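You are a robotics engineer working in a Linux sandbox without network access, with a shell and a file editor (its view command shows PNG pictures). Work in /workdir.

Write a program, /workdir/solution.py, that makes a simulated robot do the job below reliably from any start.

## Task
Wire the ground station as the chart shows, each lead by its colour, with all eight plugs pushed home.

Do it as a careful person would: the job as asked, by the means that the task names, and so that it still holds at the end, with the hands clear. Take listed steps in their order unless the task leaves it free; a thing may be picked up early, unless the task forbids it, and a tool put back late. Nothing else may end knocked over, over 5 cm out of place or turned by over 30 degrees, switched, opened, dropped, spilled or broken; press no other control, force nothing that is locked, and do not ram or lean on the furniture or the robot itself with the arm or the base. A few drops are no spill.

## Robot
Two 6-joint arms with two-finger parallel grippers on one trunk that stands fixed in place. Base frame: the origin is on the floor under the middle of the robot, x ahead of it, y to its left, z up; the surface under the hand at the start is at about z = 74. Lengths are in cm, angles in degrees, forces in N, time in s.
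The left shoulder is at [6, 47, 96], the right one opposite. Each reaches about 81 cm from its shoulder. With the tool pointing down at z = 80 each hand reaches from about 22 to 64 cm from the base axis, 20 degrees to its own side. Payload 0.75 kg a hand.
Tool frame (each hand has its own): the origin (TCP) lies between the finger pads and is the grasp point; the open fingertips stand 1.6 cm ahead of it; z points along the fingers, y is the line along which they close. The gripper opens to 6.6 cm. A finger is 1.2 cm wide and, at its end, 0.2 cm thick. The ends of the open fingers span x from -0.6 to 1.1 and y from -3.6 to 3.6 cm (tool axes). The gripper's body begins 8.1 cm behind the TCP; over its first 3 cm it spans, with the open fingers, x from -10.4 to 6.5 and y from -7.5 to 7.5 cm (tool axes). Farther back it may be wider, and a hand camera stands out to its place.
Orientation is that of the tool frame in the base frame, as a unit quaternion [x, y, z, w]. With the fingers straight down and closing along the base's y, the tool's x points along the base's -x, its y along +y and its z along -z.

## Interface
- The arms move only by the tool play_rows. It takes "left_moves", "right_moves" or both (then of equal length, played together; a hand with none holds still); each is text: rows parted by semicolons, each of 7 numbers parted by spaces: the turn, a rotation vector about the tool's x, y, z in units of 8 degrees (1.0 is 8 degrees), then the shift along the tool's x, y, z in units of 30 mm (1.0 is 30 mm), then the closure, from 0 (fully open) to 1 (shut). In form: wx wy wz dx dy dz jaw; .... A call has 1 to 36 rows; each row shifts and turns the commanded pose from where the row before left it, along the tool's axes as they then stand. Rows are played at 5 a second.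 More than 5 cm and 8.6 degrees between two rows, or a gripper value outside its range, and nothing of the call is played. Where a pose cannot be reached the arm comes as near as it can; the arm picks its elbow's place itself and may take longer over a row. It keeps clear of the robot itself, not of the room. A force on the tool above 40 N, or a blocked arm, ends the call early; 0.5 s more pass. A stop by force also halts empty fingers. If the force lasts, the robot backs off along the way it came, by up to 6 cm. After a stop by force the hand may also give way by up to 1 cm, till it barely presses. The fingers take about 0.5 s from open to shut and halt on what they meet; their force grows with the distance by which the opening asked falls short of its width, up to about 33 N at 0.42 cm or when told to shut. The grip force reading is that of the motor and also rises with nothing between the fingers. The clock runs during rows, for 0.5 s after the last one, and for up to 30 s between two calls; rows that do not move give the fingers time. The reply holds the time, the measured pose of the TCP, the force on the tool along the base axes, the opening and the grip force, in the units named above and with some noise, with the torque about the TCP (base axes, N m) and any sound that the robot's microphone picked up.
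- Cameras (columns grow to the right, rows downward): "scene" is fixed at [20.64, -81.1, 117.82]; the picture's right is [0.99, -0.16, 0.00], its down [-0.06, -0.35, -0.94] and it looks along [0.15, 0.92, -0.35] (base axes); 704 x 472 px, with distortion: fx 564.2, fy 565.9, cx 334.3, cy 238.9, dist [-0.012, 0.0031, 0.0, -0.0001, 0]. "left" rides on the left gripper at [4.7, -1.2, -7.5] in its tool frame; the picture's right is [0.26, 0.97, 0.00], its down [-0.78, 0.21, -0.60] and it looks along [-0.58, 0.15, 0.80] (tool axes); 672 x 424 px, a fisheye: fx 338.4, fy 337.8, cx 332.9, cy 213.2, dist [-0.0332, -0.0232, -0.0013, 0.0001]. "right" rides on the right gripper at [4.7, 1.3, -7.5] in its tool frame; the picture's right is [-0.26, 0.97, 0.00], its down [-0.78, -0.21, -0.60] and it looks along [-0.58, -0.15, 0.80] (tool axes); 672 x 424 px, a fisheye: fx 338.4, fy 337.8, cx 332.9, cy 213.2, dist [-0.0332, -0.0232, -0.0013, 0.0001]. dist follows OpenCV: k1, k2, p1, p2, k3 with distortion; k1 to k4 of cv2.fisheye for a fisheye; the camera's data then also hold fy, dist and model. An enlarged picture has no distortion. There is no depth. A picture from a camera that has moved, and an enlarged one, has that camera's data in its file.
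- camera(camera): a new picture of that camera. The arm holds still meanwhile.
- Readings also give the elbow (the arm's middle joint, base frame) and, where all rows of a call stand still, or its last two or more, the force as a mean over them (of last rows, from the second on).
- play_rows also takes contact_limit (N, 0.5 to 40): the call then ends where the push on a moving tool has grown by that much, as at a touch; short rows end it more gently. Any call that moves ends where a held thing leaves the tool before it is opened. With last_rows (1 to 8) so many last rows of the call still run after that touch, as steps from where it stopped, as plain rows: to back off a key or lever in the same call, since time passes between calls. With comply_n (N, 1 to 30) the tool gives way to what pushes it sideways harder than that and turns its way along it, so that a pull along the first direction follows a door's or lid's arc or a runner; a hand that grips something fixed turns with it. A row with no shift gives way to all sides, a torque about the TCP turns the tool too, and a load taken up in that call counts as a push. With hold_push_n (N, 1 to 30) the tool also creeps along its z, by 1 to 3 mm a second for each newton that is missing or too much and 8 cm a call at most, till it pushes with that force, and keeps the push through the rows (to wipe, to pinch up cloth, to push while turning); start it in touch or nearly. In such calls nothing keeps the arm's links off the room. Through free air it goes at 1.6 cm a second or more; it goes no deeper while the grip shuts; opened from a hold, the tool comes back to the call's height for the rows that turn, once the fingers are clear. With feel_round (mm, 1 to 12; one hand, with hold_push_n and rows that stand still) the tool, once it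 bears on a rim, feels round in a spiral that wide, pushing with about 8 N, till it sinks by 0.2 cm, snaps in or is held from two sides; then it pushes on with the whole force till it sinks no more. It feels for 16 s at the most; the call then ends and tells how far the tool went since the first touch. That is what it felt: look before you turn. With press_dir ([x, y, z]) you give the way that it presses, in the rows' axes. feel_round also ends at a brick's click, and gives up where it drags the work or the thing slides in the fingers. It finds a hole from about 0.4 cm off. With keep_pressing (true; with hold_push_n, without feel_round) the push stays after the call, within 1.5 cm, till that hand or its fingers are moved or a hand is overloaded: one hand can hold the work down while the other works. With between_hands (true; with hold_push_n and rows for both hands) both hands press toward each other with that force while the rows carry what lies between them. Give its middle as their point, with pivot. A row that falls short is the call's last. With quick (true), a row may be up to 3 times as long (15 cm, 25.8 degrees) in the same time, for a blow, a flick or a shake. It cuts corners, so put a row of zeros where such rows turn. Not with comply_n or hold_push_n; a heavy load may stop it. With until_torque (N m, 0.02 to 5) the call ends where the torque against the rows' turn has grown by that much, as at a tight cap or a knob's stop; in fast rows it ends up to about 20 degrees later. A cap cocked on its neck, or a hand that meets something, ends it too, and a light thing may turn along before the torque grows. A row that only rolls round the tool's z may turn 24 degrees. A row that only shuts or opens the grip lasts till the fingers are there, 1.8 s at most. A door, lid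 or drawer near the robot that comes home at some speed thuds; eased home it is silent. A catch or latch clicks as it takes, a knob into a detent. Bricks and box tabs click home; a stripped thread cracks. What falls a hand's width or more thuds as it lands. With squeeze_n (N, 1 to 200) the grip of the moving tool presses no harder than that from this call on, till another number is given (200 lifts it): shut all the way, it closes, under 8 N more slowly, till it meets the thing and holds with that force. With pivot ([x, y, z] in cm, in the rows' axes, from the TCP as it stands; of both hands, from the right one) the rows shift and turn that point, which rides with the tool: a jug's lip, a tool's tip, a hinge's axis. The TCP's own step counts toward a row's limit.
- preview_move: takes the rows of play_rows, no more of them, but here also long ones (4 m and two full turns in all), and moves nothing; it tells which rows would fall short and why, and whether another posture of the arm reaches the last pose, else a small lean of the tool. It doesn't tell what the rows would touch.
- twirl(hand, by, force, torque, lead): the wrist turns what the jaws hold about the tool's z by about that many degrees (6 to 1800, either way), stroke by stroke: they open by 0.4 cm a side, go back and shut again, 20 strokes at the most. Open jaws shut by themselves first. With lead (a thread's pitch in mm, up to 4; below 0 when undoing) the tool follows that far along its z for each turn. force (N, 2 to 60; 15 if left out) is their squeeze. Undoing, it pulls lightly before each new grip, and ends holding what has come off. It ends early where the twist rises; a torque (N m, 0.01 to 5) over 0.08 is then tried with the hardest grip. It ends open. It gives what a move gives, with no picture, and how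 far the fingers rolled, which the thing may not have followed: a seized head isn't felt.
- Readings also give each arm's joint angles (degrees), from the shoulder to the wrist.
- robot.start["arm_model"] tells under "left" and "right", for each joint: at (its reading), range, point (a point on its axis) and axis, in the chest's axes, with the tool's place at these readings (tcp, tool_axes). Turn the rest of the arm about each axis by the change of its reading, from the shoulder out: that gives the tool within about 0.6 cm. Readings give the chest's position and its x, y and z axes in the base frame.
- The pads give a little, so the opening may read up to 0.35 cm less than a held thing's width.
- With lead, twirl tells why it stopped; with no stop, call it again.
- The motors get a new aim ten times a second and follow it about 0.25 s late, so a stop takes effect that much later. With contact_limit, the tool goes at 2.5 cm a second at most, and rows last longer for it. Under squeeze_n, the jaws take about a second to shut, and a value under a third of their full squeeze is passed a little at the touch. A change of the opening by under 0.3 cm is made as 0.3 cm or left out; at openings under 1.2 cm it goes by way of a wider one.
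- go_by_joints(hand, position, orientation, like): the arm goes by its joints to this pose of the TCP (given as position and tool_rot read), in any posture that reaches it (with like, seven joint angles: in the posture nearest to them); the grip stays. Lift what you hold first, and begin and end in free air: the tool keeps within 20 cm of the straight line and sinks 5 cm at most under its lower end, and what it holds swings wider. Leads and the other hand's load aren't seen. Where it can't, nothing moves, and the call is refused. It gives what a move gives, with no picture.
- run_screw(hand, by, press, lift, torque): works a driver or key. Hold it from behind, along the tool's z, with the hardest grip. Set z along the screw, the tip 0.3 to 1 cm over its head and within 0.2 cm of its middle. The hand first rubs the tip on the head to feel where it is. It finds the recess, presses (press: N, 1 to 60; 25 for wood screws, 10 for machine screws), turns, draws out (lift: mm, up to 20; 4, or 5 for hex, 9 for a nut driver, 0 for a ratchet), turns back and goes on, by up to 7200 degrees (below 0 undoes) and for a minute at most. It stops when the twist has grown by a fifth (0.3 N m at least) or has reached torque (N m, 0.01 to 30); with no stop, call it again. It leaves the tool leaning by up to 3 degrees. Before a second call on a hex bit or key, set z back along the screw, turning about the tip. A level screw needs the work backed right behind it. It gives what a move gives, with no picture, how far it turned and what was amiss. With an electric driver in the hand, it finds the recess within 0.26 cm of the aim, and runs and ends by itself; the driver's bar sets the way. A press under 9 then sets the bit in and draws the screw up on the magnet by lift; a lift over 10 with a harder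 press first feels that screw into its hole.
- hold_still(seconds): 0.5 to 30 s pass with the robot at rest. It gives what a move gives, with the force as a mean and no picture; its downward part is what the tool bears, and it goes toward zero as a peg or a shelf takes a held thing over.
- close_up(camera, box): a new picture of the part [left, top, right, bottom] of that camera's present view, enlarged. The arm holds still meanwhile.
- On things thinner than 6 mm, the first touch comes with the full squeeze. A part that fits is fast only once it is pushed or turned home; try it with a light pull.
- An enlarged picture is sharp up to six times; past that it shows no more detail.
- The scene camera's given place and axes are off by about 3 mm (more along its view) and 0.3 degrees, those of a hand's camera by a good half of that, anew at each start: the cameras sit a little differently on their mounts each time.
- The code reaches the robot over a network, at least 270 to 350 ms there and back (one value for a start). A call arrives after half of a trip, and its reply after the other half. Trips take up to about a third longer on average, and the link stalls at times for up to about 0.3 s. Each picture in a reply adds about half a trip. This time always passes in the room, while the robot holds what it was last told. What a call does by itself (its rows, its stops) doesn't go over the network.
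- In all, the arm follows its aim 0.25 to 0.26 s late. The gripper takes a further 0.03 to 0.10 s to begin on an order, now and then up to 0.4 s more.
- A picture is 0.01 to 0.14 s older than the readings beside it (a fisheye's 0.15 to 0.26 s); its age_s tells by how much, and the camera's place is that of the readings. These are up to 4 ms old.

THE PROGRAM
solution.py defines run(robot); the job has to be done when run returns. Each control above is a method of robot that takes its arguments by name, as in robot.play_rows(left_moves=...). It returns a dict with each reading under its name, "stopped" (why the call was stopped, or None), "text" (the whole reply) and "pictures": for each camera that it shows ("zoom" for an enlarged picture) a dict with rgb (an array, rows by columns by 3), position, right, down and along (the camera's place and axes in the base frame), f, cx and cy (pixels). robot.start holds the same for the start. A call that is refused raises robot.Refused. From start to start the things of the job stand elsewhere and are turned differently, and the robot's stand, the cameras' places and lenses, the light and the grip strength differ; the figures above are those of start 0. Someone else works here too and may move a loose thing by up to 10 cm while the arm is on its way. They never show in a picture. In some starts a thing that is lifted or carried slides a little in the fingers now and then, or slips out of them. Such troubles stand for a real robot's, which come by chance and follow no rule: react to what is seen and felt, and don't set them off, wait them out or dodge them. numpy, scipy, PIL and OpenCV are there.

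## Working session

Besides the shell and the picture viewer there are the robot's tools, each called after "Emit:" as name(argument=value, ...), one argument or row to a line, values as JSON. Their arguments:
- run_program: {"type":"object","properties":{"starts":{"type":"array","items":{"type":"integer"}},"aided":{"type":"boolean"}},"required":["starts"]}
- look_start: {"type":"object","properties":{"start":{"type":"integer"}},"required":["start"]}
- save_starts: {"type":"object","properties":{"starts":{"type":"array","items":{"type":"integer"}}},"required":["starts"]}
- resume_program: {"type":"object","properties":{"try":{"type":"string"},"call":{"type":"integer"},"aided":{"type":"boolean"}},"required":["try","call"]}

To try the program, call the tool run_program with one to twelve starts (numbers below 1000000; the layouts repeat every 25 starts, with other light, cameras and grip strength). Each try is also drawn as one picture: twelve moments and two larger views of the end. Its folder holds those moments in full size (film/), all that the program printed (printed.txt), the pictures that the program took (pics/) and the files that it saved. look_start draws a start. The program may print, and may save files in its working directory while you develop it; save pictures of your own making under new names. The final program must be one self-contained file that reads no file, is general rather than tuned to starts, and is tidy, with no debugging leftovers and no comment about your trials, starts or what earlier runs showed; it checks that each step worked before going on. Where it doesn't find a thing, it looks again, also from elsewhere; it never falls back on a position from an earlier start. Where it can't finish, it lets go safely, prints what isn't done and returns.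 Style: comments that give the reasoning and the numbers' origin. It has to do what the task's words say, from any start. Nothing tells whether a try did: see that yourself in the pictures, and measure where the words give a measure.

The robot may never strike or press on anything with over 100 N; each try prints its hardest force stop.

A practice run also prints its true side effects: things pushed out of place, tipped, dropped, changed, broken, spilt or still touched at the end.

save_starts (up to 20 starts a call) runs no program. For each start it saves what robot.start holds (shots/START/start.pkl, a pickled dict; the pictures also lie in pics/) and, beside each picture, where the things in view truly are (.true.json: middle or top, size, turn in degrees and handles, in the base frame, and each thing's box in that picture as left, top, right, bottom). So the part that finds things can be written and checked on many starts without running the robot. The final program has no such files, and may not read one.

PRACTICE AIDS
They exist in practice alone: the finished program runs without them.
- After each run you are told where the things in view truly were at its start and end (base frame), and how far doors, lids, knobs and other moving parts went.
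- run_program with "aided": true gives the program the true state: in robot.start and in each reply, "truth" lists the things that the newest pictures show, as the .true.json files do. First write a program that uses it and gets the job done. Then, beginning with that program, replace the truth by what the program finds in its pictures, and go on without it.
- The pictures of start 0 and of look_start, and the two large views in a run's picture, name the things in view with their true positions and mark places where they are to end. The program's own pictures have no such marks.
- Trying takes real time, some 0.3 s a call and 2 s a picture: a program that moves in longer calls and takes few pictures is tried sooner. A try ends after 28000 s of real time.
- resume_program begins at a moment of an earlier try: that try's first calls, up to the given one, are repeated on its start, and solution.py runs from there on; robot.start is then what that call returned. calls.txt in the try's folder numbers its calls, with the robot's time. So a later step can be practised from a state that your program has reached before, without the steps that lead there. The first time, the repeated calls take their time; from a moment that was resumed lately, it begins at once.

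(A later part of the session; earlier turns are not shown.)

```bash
            if min(rings[0], board[0]) >= 12 and rings[1] > share and surprise(fit.step, arm.pose_doubt) < 25:
                arm.learn(fit)
                return view
        note("orient BAD")
        arm.doubt = doubt
        return view

    def take_bearings(self):
        """An arm is first put right from high up, where its camera sees most of the sockets."""
        arm, sockets = self.arm, np.array([socket_centre(socket) for socket in SOCKETS])
        poses = [pose for owner, pose, _ in self.lookouts if owner is arm]
        poses.sort(key=lambda pose: -arm.lens.shows(place(inverse(pose @ arm.mount), sockets), 0.1).sum())
        for pose in poses[:5]:
            if not arm.oriented:
                arm.move(pose, step=2.8, opening=OPEN)
                self.orient()

    def find_socket(self, view, socket, plug):
        """Put the arm's readings right by what shows of a socket, past a plug at this pose, in an enlarged view.
        Tells whether the socket was made out."""
        arm, edges = self.arm, socket_outline(socket, True)
        view.blockers += plug_cloud(COLOUR_OF[socket], inverse(arm.camera) @ plug)
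        fit = fit_outline(view, inverse(arm.camera), lambda _: edges, arm.pose_doubt, (0.3, 0.2, 0.12, 0.06, 0.06),
                          arm.pose[:3, 3], margin=0.006)
        SHOW(view, fit)
        count, share = matched(fit)
        found = count >= 8 and share > 0.6 and surprise(fit.step, arm.pose_doubt) < 40
        note("mouth", "ok" if found else "BAD", list(fit.shares.values()), fit.step)
        if found:
            arm.learn(fit)
        return found

    # ------------------------------------------------------------ finding plugs
    def spot_plugs(self):
        """Bring the list of loose plugs up to date with what the hand sees of the table."""
        view, bench = self.orient(), self.bench
        table = TableMap(view, self.arm.camera)
        bench.clutter[table.seen] = 1 - likeness(table.rgb, "green")[table.seen]
        plugs = []
        for colour in filter(bench.free_sockets, WIRING):
            known = [plug for plug in bench.loose if plug.colour == colour]
            found = []
            for score, pose in table.plugs(colour):
                # A find gains by being where a plug was seen before, and loses by each try that came to nothing.
                score += 0.2 * any(plug.score > SURE and apart(plug.pose, pose) < 1.5 for plug in known)
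                found.append(Plug(colour, pose, score - 0.15 * sum(apart(dud, pose) < 1.5 for dud in self.duds)))
            # One that this view doesn't show is still where it was, unless a better one has turned up.
            unseen = [plug._replace(score=min(plug.score, SURE + 0.01)) for plug in known
                      if not in_sight(view, self.arm.camera, plug.pose[None, :3, 3])[0]]
            kept = []
            for plug in sorted(found + unseen, key=lambda plug: -plug.score):
                if plug.score > POSSIBLE and all(apart(plug.pose, other.pose) > 2 for other in kept):
                    kept.append(plug)
            plugs += kept[:len(bench.free_sockets(colour))]
        bench.loose = sorted(plugs, key=lambda plug: plug.pose[1, 3])
        note("loose", " ".join(f"{p.colour}({p.pose[0, 3]:.0f},{p.pose[1, 3]:.0f},{heading(p.pose):.0f}:{p.score:.2f})" for p in bench.loose))

    def search(self):
        """Look over the table till no plug is missing, each time from where most is to be gained. Plugs are
        likeliest in a strip along the station and near the hints, and unlikely where a view has been."""
        x, y, _ = self.PLACES.T
        chance = 0.1 + np.exp(-0.5 * ((x + 8) / 5) ** 2) * (np.abs(y) < 31)
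        for hint in self.hints:
            chance += 15 * np.exp(-0.5 * (np.linalg.norm(self.PLACES - hint[:3, 3], axis=1) / 3) ** 2)
        lookouts = list(self.lookouts)
        for views in range(16):
            found = sum(plug.score > SURE for plug in self.bench.loose)
            if found + len(self.bench.seated) == len(SOCKETS):
                self.hints = []
                break
            # Six views cover the table. What is hidden then may come to light as the other plugs are moved.
            if found and views >= 6:
                break
            gains = [chance[seen].sum() * (1.3 if arm is self.arm else 1) for arm, _, seen in lookouts]
            arm, pose, seen = lookouts.pop(np.argmax(gains))
            chance[seen] *= 0.1
            self.use(arm)
            arm.move(pose, step=2.8, opening=OPEN)
            self.spot_plugs()

    def forget(self, colour):
        """A lead that is handled moves at both ends, so these have to be looked for anew."""
        self.hints += [plug.pose for plug in self.bench.loose if plug.colour == colour]
        self.bench.loose = [plug for plug in self.bench.loose if plug.colour != colour]

    def cord_across(self, view, colour, pose):
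        """The socket whose cord, in this enlarged view, runs over a lying plug or hangs between the fingers."""
        seated, to_camera = self.bench.seated, inverse(self.arm.camera)
        zone = place(pose, grid(np.arange(-2.3, 1.4, 0.1), np.arange(-2, 2, 0.1), [BODY_WIDE]))
        zone = place(to_camera, zone[zone[:, 0] < -1.2])  # any nearer, the station's own colours would count
        zone = zone[view.shows(zone)]
        if not len(zone):
            return None
        rgb, parts = view.sample(view.pixels(zone)), plug_cloud(colour, to_camera @ pose)
        # The pin and the blurred outline pass for black or white, so they count on neither side.
        on_plug = np.any([covered(zone, part, -0.012) for part in parts[:2]], 0)
        off_plug = ~np.any([covered(zone, part, 0.012) for part in parts], 0)
        for socket in sorted(seated, key=lambda socket: abs(SOCKETS[socket] - pose[1, 3])):
            # The sheen on a black plug is as colourless as a white cord, but darker.
            cord = COLOUR_OF[socket]
            area = 0.01 * (likeness(rgb, cord) > 0.5) * (cord != "white" or rgb[:, 1] > 150)
            # In square cm, of which a cm of cord takes up 0.4. Over 14 cm from the face all cords lie flat.
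            over, beside = area[on_plug].sum() * (cord != colour), area[off_plug].sum() * (pose[0, 3] > -14)
            end = in_socket(MATE[socket]) if MATE[socket] in seated else None
            if over > 0.2 or beside > 0.7 and hindrance(pose, socket, end) > 0.2:
                note("SNAG", socket, over, beside)
                return socket
        return None

    # ------------------------------------------------------------ taking and leaving plugs
    def holding(self):
        return self.held is not None and self.NARROW < self.arm.opening < self.WIDE

    def hand(self):
        """The tool's pose in the plug's frame for this step's grip, with the plug midway between the pads."""
        return hand_on_plug(self.step.grip) @ frame(shift=[0, -self.arm.middle, 0])

    def aim_at(self, colour, pose, opening):
        """Bring the open fingers over a plug that is within a few mm of this pose. Gives the enlarged view
        from there and the plug's pose as it shows in that."""
        arm = self.arm
        arm.move(backed(pose @ self.hand(), 3), step=0.7, opening=opening)
        view = arm.look(close_on=np.vstack(plug_cloud(colour, pose)[:3]))
        prior, reaches = inverse(arm.camera) @ pose, (0.5, 0.3, 0.2, 0.1, 0.06)
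        fit, share = fit_plug(view, colour, prior, spread(0.4, 0.4, 0.15, 5, 3, 4), reaches=reaches)
        if share < 0.6 and not self.step.source:
            # The stiff cord may hold a loose plug's tail up, or twist it onto an edge.
            starts = [[0, 0, 0.2, roll, pitch, 0] for roll, pitch in ((-25, 0), (25, 0), (45, 0), (0, 15), (0, -15))]
            propped, its_share = fit_plug(view, colour, prior, spread(0.5, 0.4, 0.2, 30, 12, 5), starts, reaches)
            if its_share > max(0.5, share + 0.1) and any(lean_of(arm.camera @ propped.pose)):
                fit, share = propped, its_share
        return view, arm.camera @ fit.pose if share > 0.35 else pose

    def grasp(self, pose, seen):
        """Close the fingers on a plug, with the roll and pitch of pose and the place and heading of seen."""
        arm, hand = self.arm, self.hand()
        tool = frame(turned("z", heading(seen) - heading(pose)) @ pose[:3, :3], seen[:3, 3]) @ hand
        # Aimed a little low, the soft arm rests the fingertips lightly on the table.
        arm.move(backed(tool, 1), shifted(tool, z=-0.15), step=0.5, free=False)
        held, self.friction = inverse(arm.pose) @ seen, arm.force
        note("down", np.round(arm.force, 1), np.round((inverse(tool) @ arm.pose)[:3, 3], 2))
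        if apart(arm.pose, tool) > 1.2:
            raise Failed("the hand does not get to the plug")
        arm.set_opening(0)
        note("width", arm.opening)
        # The pads leave the plug only its place in their plane, and its pitch.
        pitch = turn_between(inverse(hand), held)[1]
        self.held = frame(hand[:3, :3].T @ turned("y", pitch), [held[0, 3], arm.middle, held[2, 3]])

    def approach(self, plug):
        """Look again from just above a plug, as it may have been moved. Gives its pose, and whether its heading
        is in doubt: one that is propped on cords looks turned another way from each side."""
        bench, grip = self.bench, self.step.grip
        self.arm.move(backed(plug.pose @ hand_on_plug(grip), 7), step=2.5, opening=4.0)
        self.spot_plugs()
        near = [other.pose for other in bench.loose if other.colour == plug.colour and apart(other.pose, plug.pose) < 2]
        askew = bool(near) and abs(heading(inverse(near[0]) @ plug.pose)) > 25
        if not near or askew and self.misses < 2:
            self.hints.append(plug.pose)
            if self.misses >= 2:
                self.duds.append(plug.pose)
            raise Failed("the plug is not where it was seen")
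        pose = lying(*near[0][:2, 3], heading(plug.pose)) if askew else near[0]
        if bench.blocker(pose, grip) or hits_station(pose, grip):
            raise Failed("the fingers have no room")
        return pose, askew

    def pick(self, plug):
        arm, bench, grip = self.arm, self.bench, self.step.grip
        pose, askew = self.approach(plug)
        view, seen = self.aim_at(plug.colour, pose, 5.0 if askew else 3.0)
        # A seated cord in the way is twice dodged by drawing the plug aside; then that lead has to make way.
        snag = self.cord_across(view, plug.colour, seen)
        self.snags[plug.colour] += bool(snag)
        if snag and (self.snags[plug.colour] == 3 or snag in TAUT and TAUT <= bench.seated.keys()):
            self.in_the_way = snag
            raise Failed("a cord stays over the plug")
        # The hand leans with a plug that doesn't lie flat; rolled, it stays higher by what its lower finger sinks.
        pitch, roll = lean_of(seen)
        leaning = pose @ frame(turned("YX", [pitch, roll]))
        note("lean", round(pitch), round(roll), bench.grip_cost(arm, leaning, grip))
        if bench.grip_cost(arm, leaning, grip) < CRAMPED:
            self.grasp(leaning, shifted(seen, z=1.5 * abs(np.radians(roll))))
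        else:
            self.grasp(pose, seen)
        if arm.opening < self.NARROW:
            self.duds.append(pose)
            raise Failed("the fingers missed the plug")
        self.forget(plug.colour)
        if askew or not self.holding() or snag and self.snags[plug.colour] < 5:
            # A cord that is caught between the fingers springs back once they have drawn the plug aside and opened.
            relay = bench.best_relay(plug._replace(pose=pose), arm, grip, within=7)
            note("DRAG", relay and relay.spot[:2, 3])
            arm.move(shifted(arm.pose, z=1.5), step=0.6)
            self.lay_down(relay.spot if relay else shifted(pose, x=-4), 1.5)
            raise Failed("the plug had to be drawn clear first")
        # Up to above the seated plugs, and back from them.
        arm.move(shifted(arm.pose, z=1.5), shifted(arm.pose, x=min(0, -9 - plug.pose[0, 3]), z=6.5), step=1.2)

    def unplug(self, plug, socket):
        arm = self.arm
        arm.move(backed(plug.pose @ hand_on_plug(self.step.grip), 6), step=2.0, opening=4.0)
        self.orient()
        self.grasp(plug.pose, self.aim_at(plug.colour, plug.pose, 3.0)[1])
        del self.bench.seated[socket]
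        self.forget(plug.colour)
        if arm.opening < self.NARROW:
            raise Failed("the socket is empty")
        self.pull_out(socket)
        arm.move(shifted(arm.pose, x=-2, z=2.5), step=1.2)
        # This pop was meant.
        del arm.sounds["pop"]

    def hoist(self, spot):
        """Lift the held plug by its cord's length, which draws the other one to a clear place under the hand, some
        12 cm beside the spot. The hand points forward, so that the arm reaches that high and the cord hangs from
        the boot without a kink."""
        def cost(top):
            x, y, _ = top[:3, 3]
            return posture_cost(self.arm, top) + self.bench.crowding(x - 4, y) + 0.3 * abs(abs(y - spot[1, 3]) - 12)

        top = min((frame(pointing(60), at) for at in grid([-8, -12, -16], np.arange(-30, 31, 2), [CORD_LENGTH + 3])),
                  key=cost)
        note("HOIST", top[:3, 3])
        self.arm.move(top, step=1.2)
        self.hints.append(lying(*top[:2, 3], 0))
        # Lowered backward, the hanging plug comes to lie with its pin toward the station.
        self.arm.move(shifted(top, x=-10, z=-16), step=1.2)

    def lay_down(self, spot, height=6.5):
        tool = spot @ inverse(self.held)
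        # A plug that sits high between the pads leaves the fingertips to meet the table first.
        tool = shifted(tool, z=max(0, -place(tool, FINGER[:2])[:, 2].min()))
        self.arm.move(shifted(tool, z=height), step=min(1.5, height / 2))
        self.arm.move(shifted(tool, z=1), shifted(tool, z=0.05), step=0.5, free=False)
        self.hints.append(spot)
        self.let_go()
        self.withdraw()

    def let_go(self):
        """Open no wider than the next socket's plug allows. A plug left in a socket is seated only once checked."""
        arm = self.arm
        if socket := self.socket_entered():
            self.bench.seated[socket] = Seat(in_socket(socket, 0, self.turn_at(socket)[0]), arm, self.step.grip)
            self.unchecked.append(socket)
        self.held = None
        arm.set_opening(np.clip(arm.opening + 1, 2.4, OPEN))
        arm.move(backed(arm.pose, 3.5), step=1.0)

    def withdraw(self):
        self.arm.move(shifted(backed(self.arm.pose, 3), x=-1, z=3), step=1.5)

    # ------------------------------------------------------------ plugging in
    def tip(self, socket):
        """The held plug's tip, from the middle of the socket's mouth."""
        return place(self.arm.pose @ self.held, [BODY_LONG + PINS[COLOUR_OF[socket]].length, 0, 0]) - socket_centre(socket)

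    def turn_at(self, socket, roll=0.0):
        """By how much the held plug is turned from standing square in the socket."""
        return turn_between(in_socket(socket, 0, roll), self.arm.pose @ self.held)

    def tool_at(self, socket, tip, roll, trim=(0, 0, 0)):
        """The tool's pose that puts the held plug's tip there; trim turns the plug about its tip."""
        pin = PINS[COLOUR_OF[socket]].length
        plug = nudged(in_socket(socket, pin, roll), [0, 0, 0, *trim], np.array([BODY_LONG + pin, 0, 0]))
        return shifted(plug, *tip) @ inverse(self.held)

    def socket_entered(self):
        """The socket in which the held plug's pin is, if any."""
        if self.held is not None and self.arm.opening > self.NARROW:
            for socket in WIRING[self.step.plug.colour]:
                if self.tip(socket)[0] > self.ENTERED and np.linalg.norm(self.tip(socket)[1:]) < 1:
                    return socket
        return None

    def roll_at(self, socket):
        """The roll with which the plug, as it now sits in the hand, can be pushed home."""
        cost, roll = roll_for(self.arm, socket, inverse(self.held))
        leading_edge = place(in_socket(socket, 0, roll) @ inverse(self.held), np.linspace(FINGER[1], FINGER[2], 20))
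        if cost == np.inf or clearance(leading_edge, STATION_BOXES) < 0.05:
            raise Failed("the plug sits badly in the fingers")
        return roll

    def sight(self, socket):
        """From one enlarged picture, the plug's pose in the hand and the hand's place before the socket; the
        camera's own faults drop out between the two. Tells whether the socket was made out."""
        arm, colour = self.arm, COLOUR_OF[socket]
        if not self.holding():
            raise Failed("the plug has left the fingers")
        plug, ring = plug_cloud(colour, arm.pose @ self.held)[:3], disc(0, RING) + socket_centre(socket)
        view, prior = arm.look(close_on=np.vstack([*plug, ring])), inverse(arm.mount) @ self.held
        # It may have slid or swivelled between the pads: mostly by a little, else by a lot.
        starts = grid([0, -0.4, 0.4], [0], [0, -0.3, 0.3], [0], [0], [0])
        fit, share = fit_plug(view, colour, prior, spread(0.4, 0.2, 0.4, 1, 6, 1.5), starts)
        if share < 0.45:
            starts = grid([0, -0.7, 0.7], [0], [0, -0.5, 0.5], [0], [0, -15, 15], [0])
            wider, its_share = fit_plug(view, colour, prior, spread(0.7, 0.2, 0.5, 1, 15, 1.5), starts)
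            if its_share > share + 0.08:
                fit, share = wider, its_share
        if share > 0.3:
            self.held = arm.mount @ fit.pose
            arm.middle = self.held[1, 3]
        return self.find_socket(view, socket, arm.pose @ self.held)

    def enter(self, socket):
        """Creep up to the mouth; tells whether the tip came to it within the 1.3 mm that its chamfer takes up."""
        for _ in range(8):
            tip = self.tip(socket)
            note("creep", tip, np.round(self.arm.force, 1))
            if tip[0] > -0.12:
                return np.linalg.norm(tip[1:]) < 0.13
            self.arm.creep(np.array([0.2, *np.clip(-0.8 * tip[1:], -0.12, 0.12), 0, 0, 0]))
        return False

    def strain(self, socket, roll, way):
        """Push (way 1) or pull (-1) the held plug along the socket's axis, keeping it square, with ever more force
        up to the 30 N that a push fit may need. Yields the force and the tip's place after each step."""
        arm, trim, extra = self.arm, np.zeros(3), np.zeros(3)
        for force in range(2, 31, 2):
            # The force is read with the friction of the running joints on top; at 40 N the robot would stop.
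            wanted, before = self.friction * [way, way, 1] - [way * force, 0, 0], self.tip(socket)
            if np.linalg.norm(wanted) > 38:
                return
            # Once the pin is inside, the socket knows best where it belongs.
            inside = before[0] > 0.3
            aim = before if inside else [max(before[0], 0.1), 0, 0]
            arm.press(self.tool_at(socket, aim, roll, trim), extra + [way * force, 0, 0], way)
            tip, turn = self.tip(socket), self.turn_at(socket, roll)
            # Half of what is amiss in the plug's turn, and in the force while it stands, is made up for next time.
            trim = np.clip(trim - 0.5 * turn, -1.5, 1.5)
            if tip[0] > 0.3 and abs(tip[0] - before[0]) < 0.06:
                extra = np.clip(extra + 0.5 * (arm.force - wanted), -10, 10)
            note("push" if way > 0 else "pull", force, tip, np.round(arm.force, 1), np.round(turn, 1), np.round(extra, 1))
            yield force, tip

    def push(self, socket, roll):
        """Tells whether the plug snapped home, or at least went all the way."""
        arm, snaps, self.friction = self.arm, self.arm.sounds["snap"], self.arm.force
        with suppress(Failed):
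            for force, tip in self.strain(socket, roll, 1):
                # A pin that has found its hole slides in under a few N.
                on_rim, slipped_off = force >= 6 and tip[0] < 0.2, np.abs(tip[1:]).max() > 0.4
                if arm.sounds["snap"] > snaps or on_rim or slipped_off:
                    break
        # Take the load off, or the arm would spring forward as the fingers open.
        arm.press(arm.pose, np.zeros(3))
        return arm.sounds["snap"] > snaps or self.tip(socket)[0] > PINS[COLOUR_OF[socket]].length - 0.15

    def pull_out(self, socket):
        pulls = self.strain(socket, self.turn_at(socket)[0], -1)
        while self.tip(socket)[0] > self.ENTERED:
            if next(pulls, None) is None:
                self.arm.press(self.arm.pose, np.zeros(3), -1)
                raise Failed("the plug sticks in the socket")
        self.arm.move(shifted(self.arm.pose, x=-2.5), step=0.5)

    def insert(self, socket):
        arm, roll = self.arm, self.roll_at(socket)
        # Down from above the seated cords, then straight on; from 2 cm away the plug doesn't hide the hole.
        arm.move(*(self.tool_at(socket, tip, roll) for tip in ([-5, 0, 3], [-3.5, 0, 0], [-2, 0, 0])), step=1.5)
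        self.orient(plug_cloud(COLOUR_OF[socket], arm.pose @ self.held))
        sighted = self.sight(socket)
        for _ in range(5):
            # Each try comes from behind, so that all joints already run the way they will have to.
            roll = self.roll_at(socket)
            arm.move(*(self.tool_at(socket, [x, 0, 0], roll) for x in (-2.3, -0.8)), step=0.4)
            sighted |= self.sight(socket)
            if not sighted:
                arm.doubt, arm.oriented = arm.doubt + arm.FAULTS / 4, False
                raise Failed("the socket is not where it should be")
            # A pin that is more than a degree or two out of square jams.
            if np.abs(self.turn_at(socket, roll)[1:]).max() > 1.5 or not self.enter(socket):
                note("AGAIN", self.turn_at(socket, roll))
                continue
            if self.push(socket, roll):
                self.let_go()
                return
            note("RETRY")
            self.pull_out(socket)
        raise Failed("the plug does not go in")

    def check(self, socket):
        """Look at a seated plug from close by, in doubt twice. If it isn't home, gives the step that puts it right."""
        colour, seat, shifts = COLOUR_OF[socket], self.bench.seated[socket], []
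        self.use(seat.arm)
        # One that has come loose stands off the face and droops.
        starts = [[-gap, 0, -0.03 * droop, 0, -droop, 0]
                  for gap, droop in ((0, 0), (0.35, 0), (0.7, 5), (0.7, 12), (1.1, 12), (1.1, 25))]
        for back in (6, 4):
            seat.arm.move(backed(seat.pose @ hand_on_plug(seat.grip), back), step=2.0, opening=4.0)
            self.orient()
            view = seat.arm.look(close_on=np.vstack(plug_cloud(colour, seat.pose)[:2]))
            self.find_socket(view, socket, seat.pose)
            prior = inverse(seat.arm.camera) @ seat.pose
            fit, share = fit_plug(view, colour, prior, spread(0.6, 0.1, 0.2, 5, 8, 3), starts)
            note("gap", socket, round(-fit.step[0], 2), round(share, 2))
            if share > 0.3:
                shifts.append(fit.step[:3])
                if -np.mean(shifts, 0)[0] < self.HOME_GAP:
                    return None
        pose = shifted(seat.pose, *shifts[-1]) if shifts else seat.pose
        return Step(0, Plug(colour, pose, 1), seat.arm, seat.grip, socket, source=socket)

    # ------------------------------------------------------------ the loop
    def next_step(self):
        """What to do now; None when all is done, or nothing more can be."""
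        bench = self.bench
        if len(bench.seated) == len(SOCKETS) or sum(arm.sounds.pop("pop", 0) for arm in self.arms):
            # Work on one plug may have loosened others. The nearest is taken off the list first.
            self.unchecked = sorted(bench.seated, key=lambda socket: -abs(SOCKETS[socket] - self.arm.pose[1, 3]))
        while self.unchecked:
            step = self.check(self.unchecked[-1])
            if step:
                return step
            self.unchecked.pop()
        self.search()
        blocking, self.in_the_way = self.in_the_way, None
        step = blocking and bench.vacate(blocking) or bench.fetch_lost() or bench.choose()
        blocking = step and not step.source and bench.blocker(step.plug.pose, step.grip)
        return blocking and bench.vacate(blocking) or step

    def carry_out(self, step):
        note("=====", step.plug.colour, step.source or step.plug.pose[:2, 3], step.arm.side, step.grip.tilt, step.socket or step.spot[:2, 3])
        self.use(step.arm)
        self.take_bearings()
        if step.source:
            self.unplug(step.plug, step.source)
        else:
            self.pick(step.plug)
        if step.hoist:
            self.hoist(step.spot)
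        if step.socket:
            self.insert(step.socket)
        else:
            self.bench.relays[step.plug.colour] += 1
            self.lay_down(step.spot)

    def put_back(self):
        """Lay the held plug where it came from, so that its cord lies as it did; elsewhere if that keeps failing."""
        arm, step, relay = self.arm, self.step, None
        arm.move(shifted(arm.pose, x=min(0, -8 - arm.pose[0, 3])), step=0.8)
        if step.source or self.misses > 1:
            relay = self.bench.best_relay(step.plug._replace(pose=arm.pose @ self.held), arm, step.grip)
        x, y, _ = step.plug.pose[:3, 3]
        self.lay_down(relay.spot if relay else lying(-9 if step.source else x, y, heading(step.plug.pose)))

    def recover(self):
        """Leave whatever is in the hand on the table, or at worst where it is, and get the hand clear."""
        arm = self.arm
        for attempt in range(4):
            with suppress(Failed):
                if self.holding() and attempt < 2 and not self.socket_entered():
                    self.put_back()
                elif self.held is not None or arm.pose[2, 3] < 7:
                    self.hints.append(shifted(arm.pose, z=BODY_WIDE - arm.pose[2, 3]))
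                    self.let_go()
                    self.withdraw()
                return

    def run(self):
        """Do the job and give the sockets that are left undone. Eight steps do it where nothing is in the way."""
        for _ in range(50):
            try:
                self.step = None
                self.step = self.next_step()
                if self.step is None:
                    break
                self.carry_out(self.step)
                self.misses = 0
            except Failed as reason:
                note("FAILED", reason)
                self.misses += 1
                if step := self.step:
                    self.bench.failures[step.socket or step.plug.colour, step.arm, step.grip] += 1
                if self.arm:
                    self.recover()
            if self.arm:
                self.arm.unwind()
        for arm in self.arms:
            with suppress(Failed):
                self.park(arm)
        note("END", len(self.bench.seated))
        return [socket for socket in SOCKETS if socket not in self.bench.seated or socket in self.unchecked]


def run(robot):
    try:
        undone = Job(robot).run()
    except Failed as reason:
        print(f"Nothing was wired: {reason}.")
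        return
    for socket in undone:
        print(f"Not done: the {COLOUR_OF[socket]} plug is not home in {socket}.")
E
awk 'length>120 && !/^ *(note|SHOW)\(/ {print FILENAME":"FNR": "length}' dev/part1.py dev/part2.py
```

```text
dev/part2.py:677: 123
```

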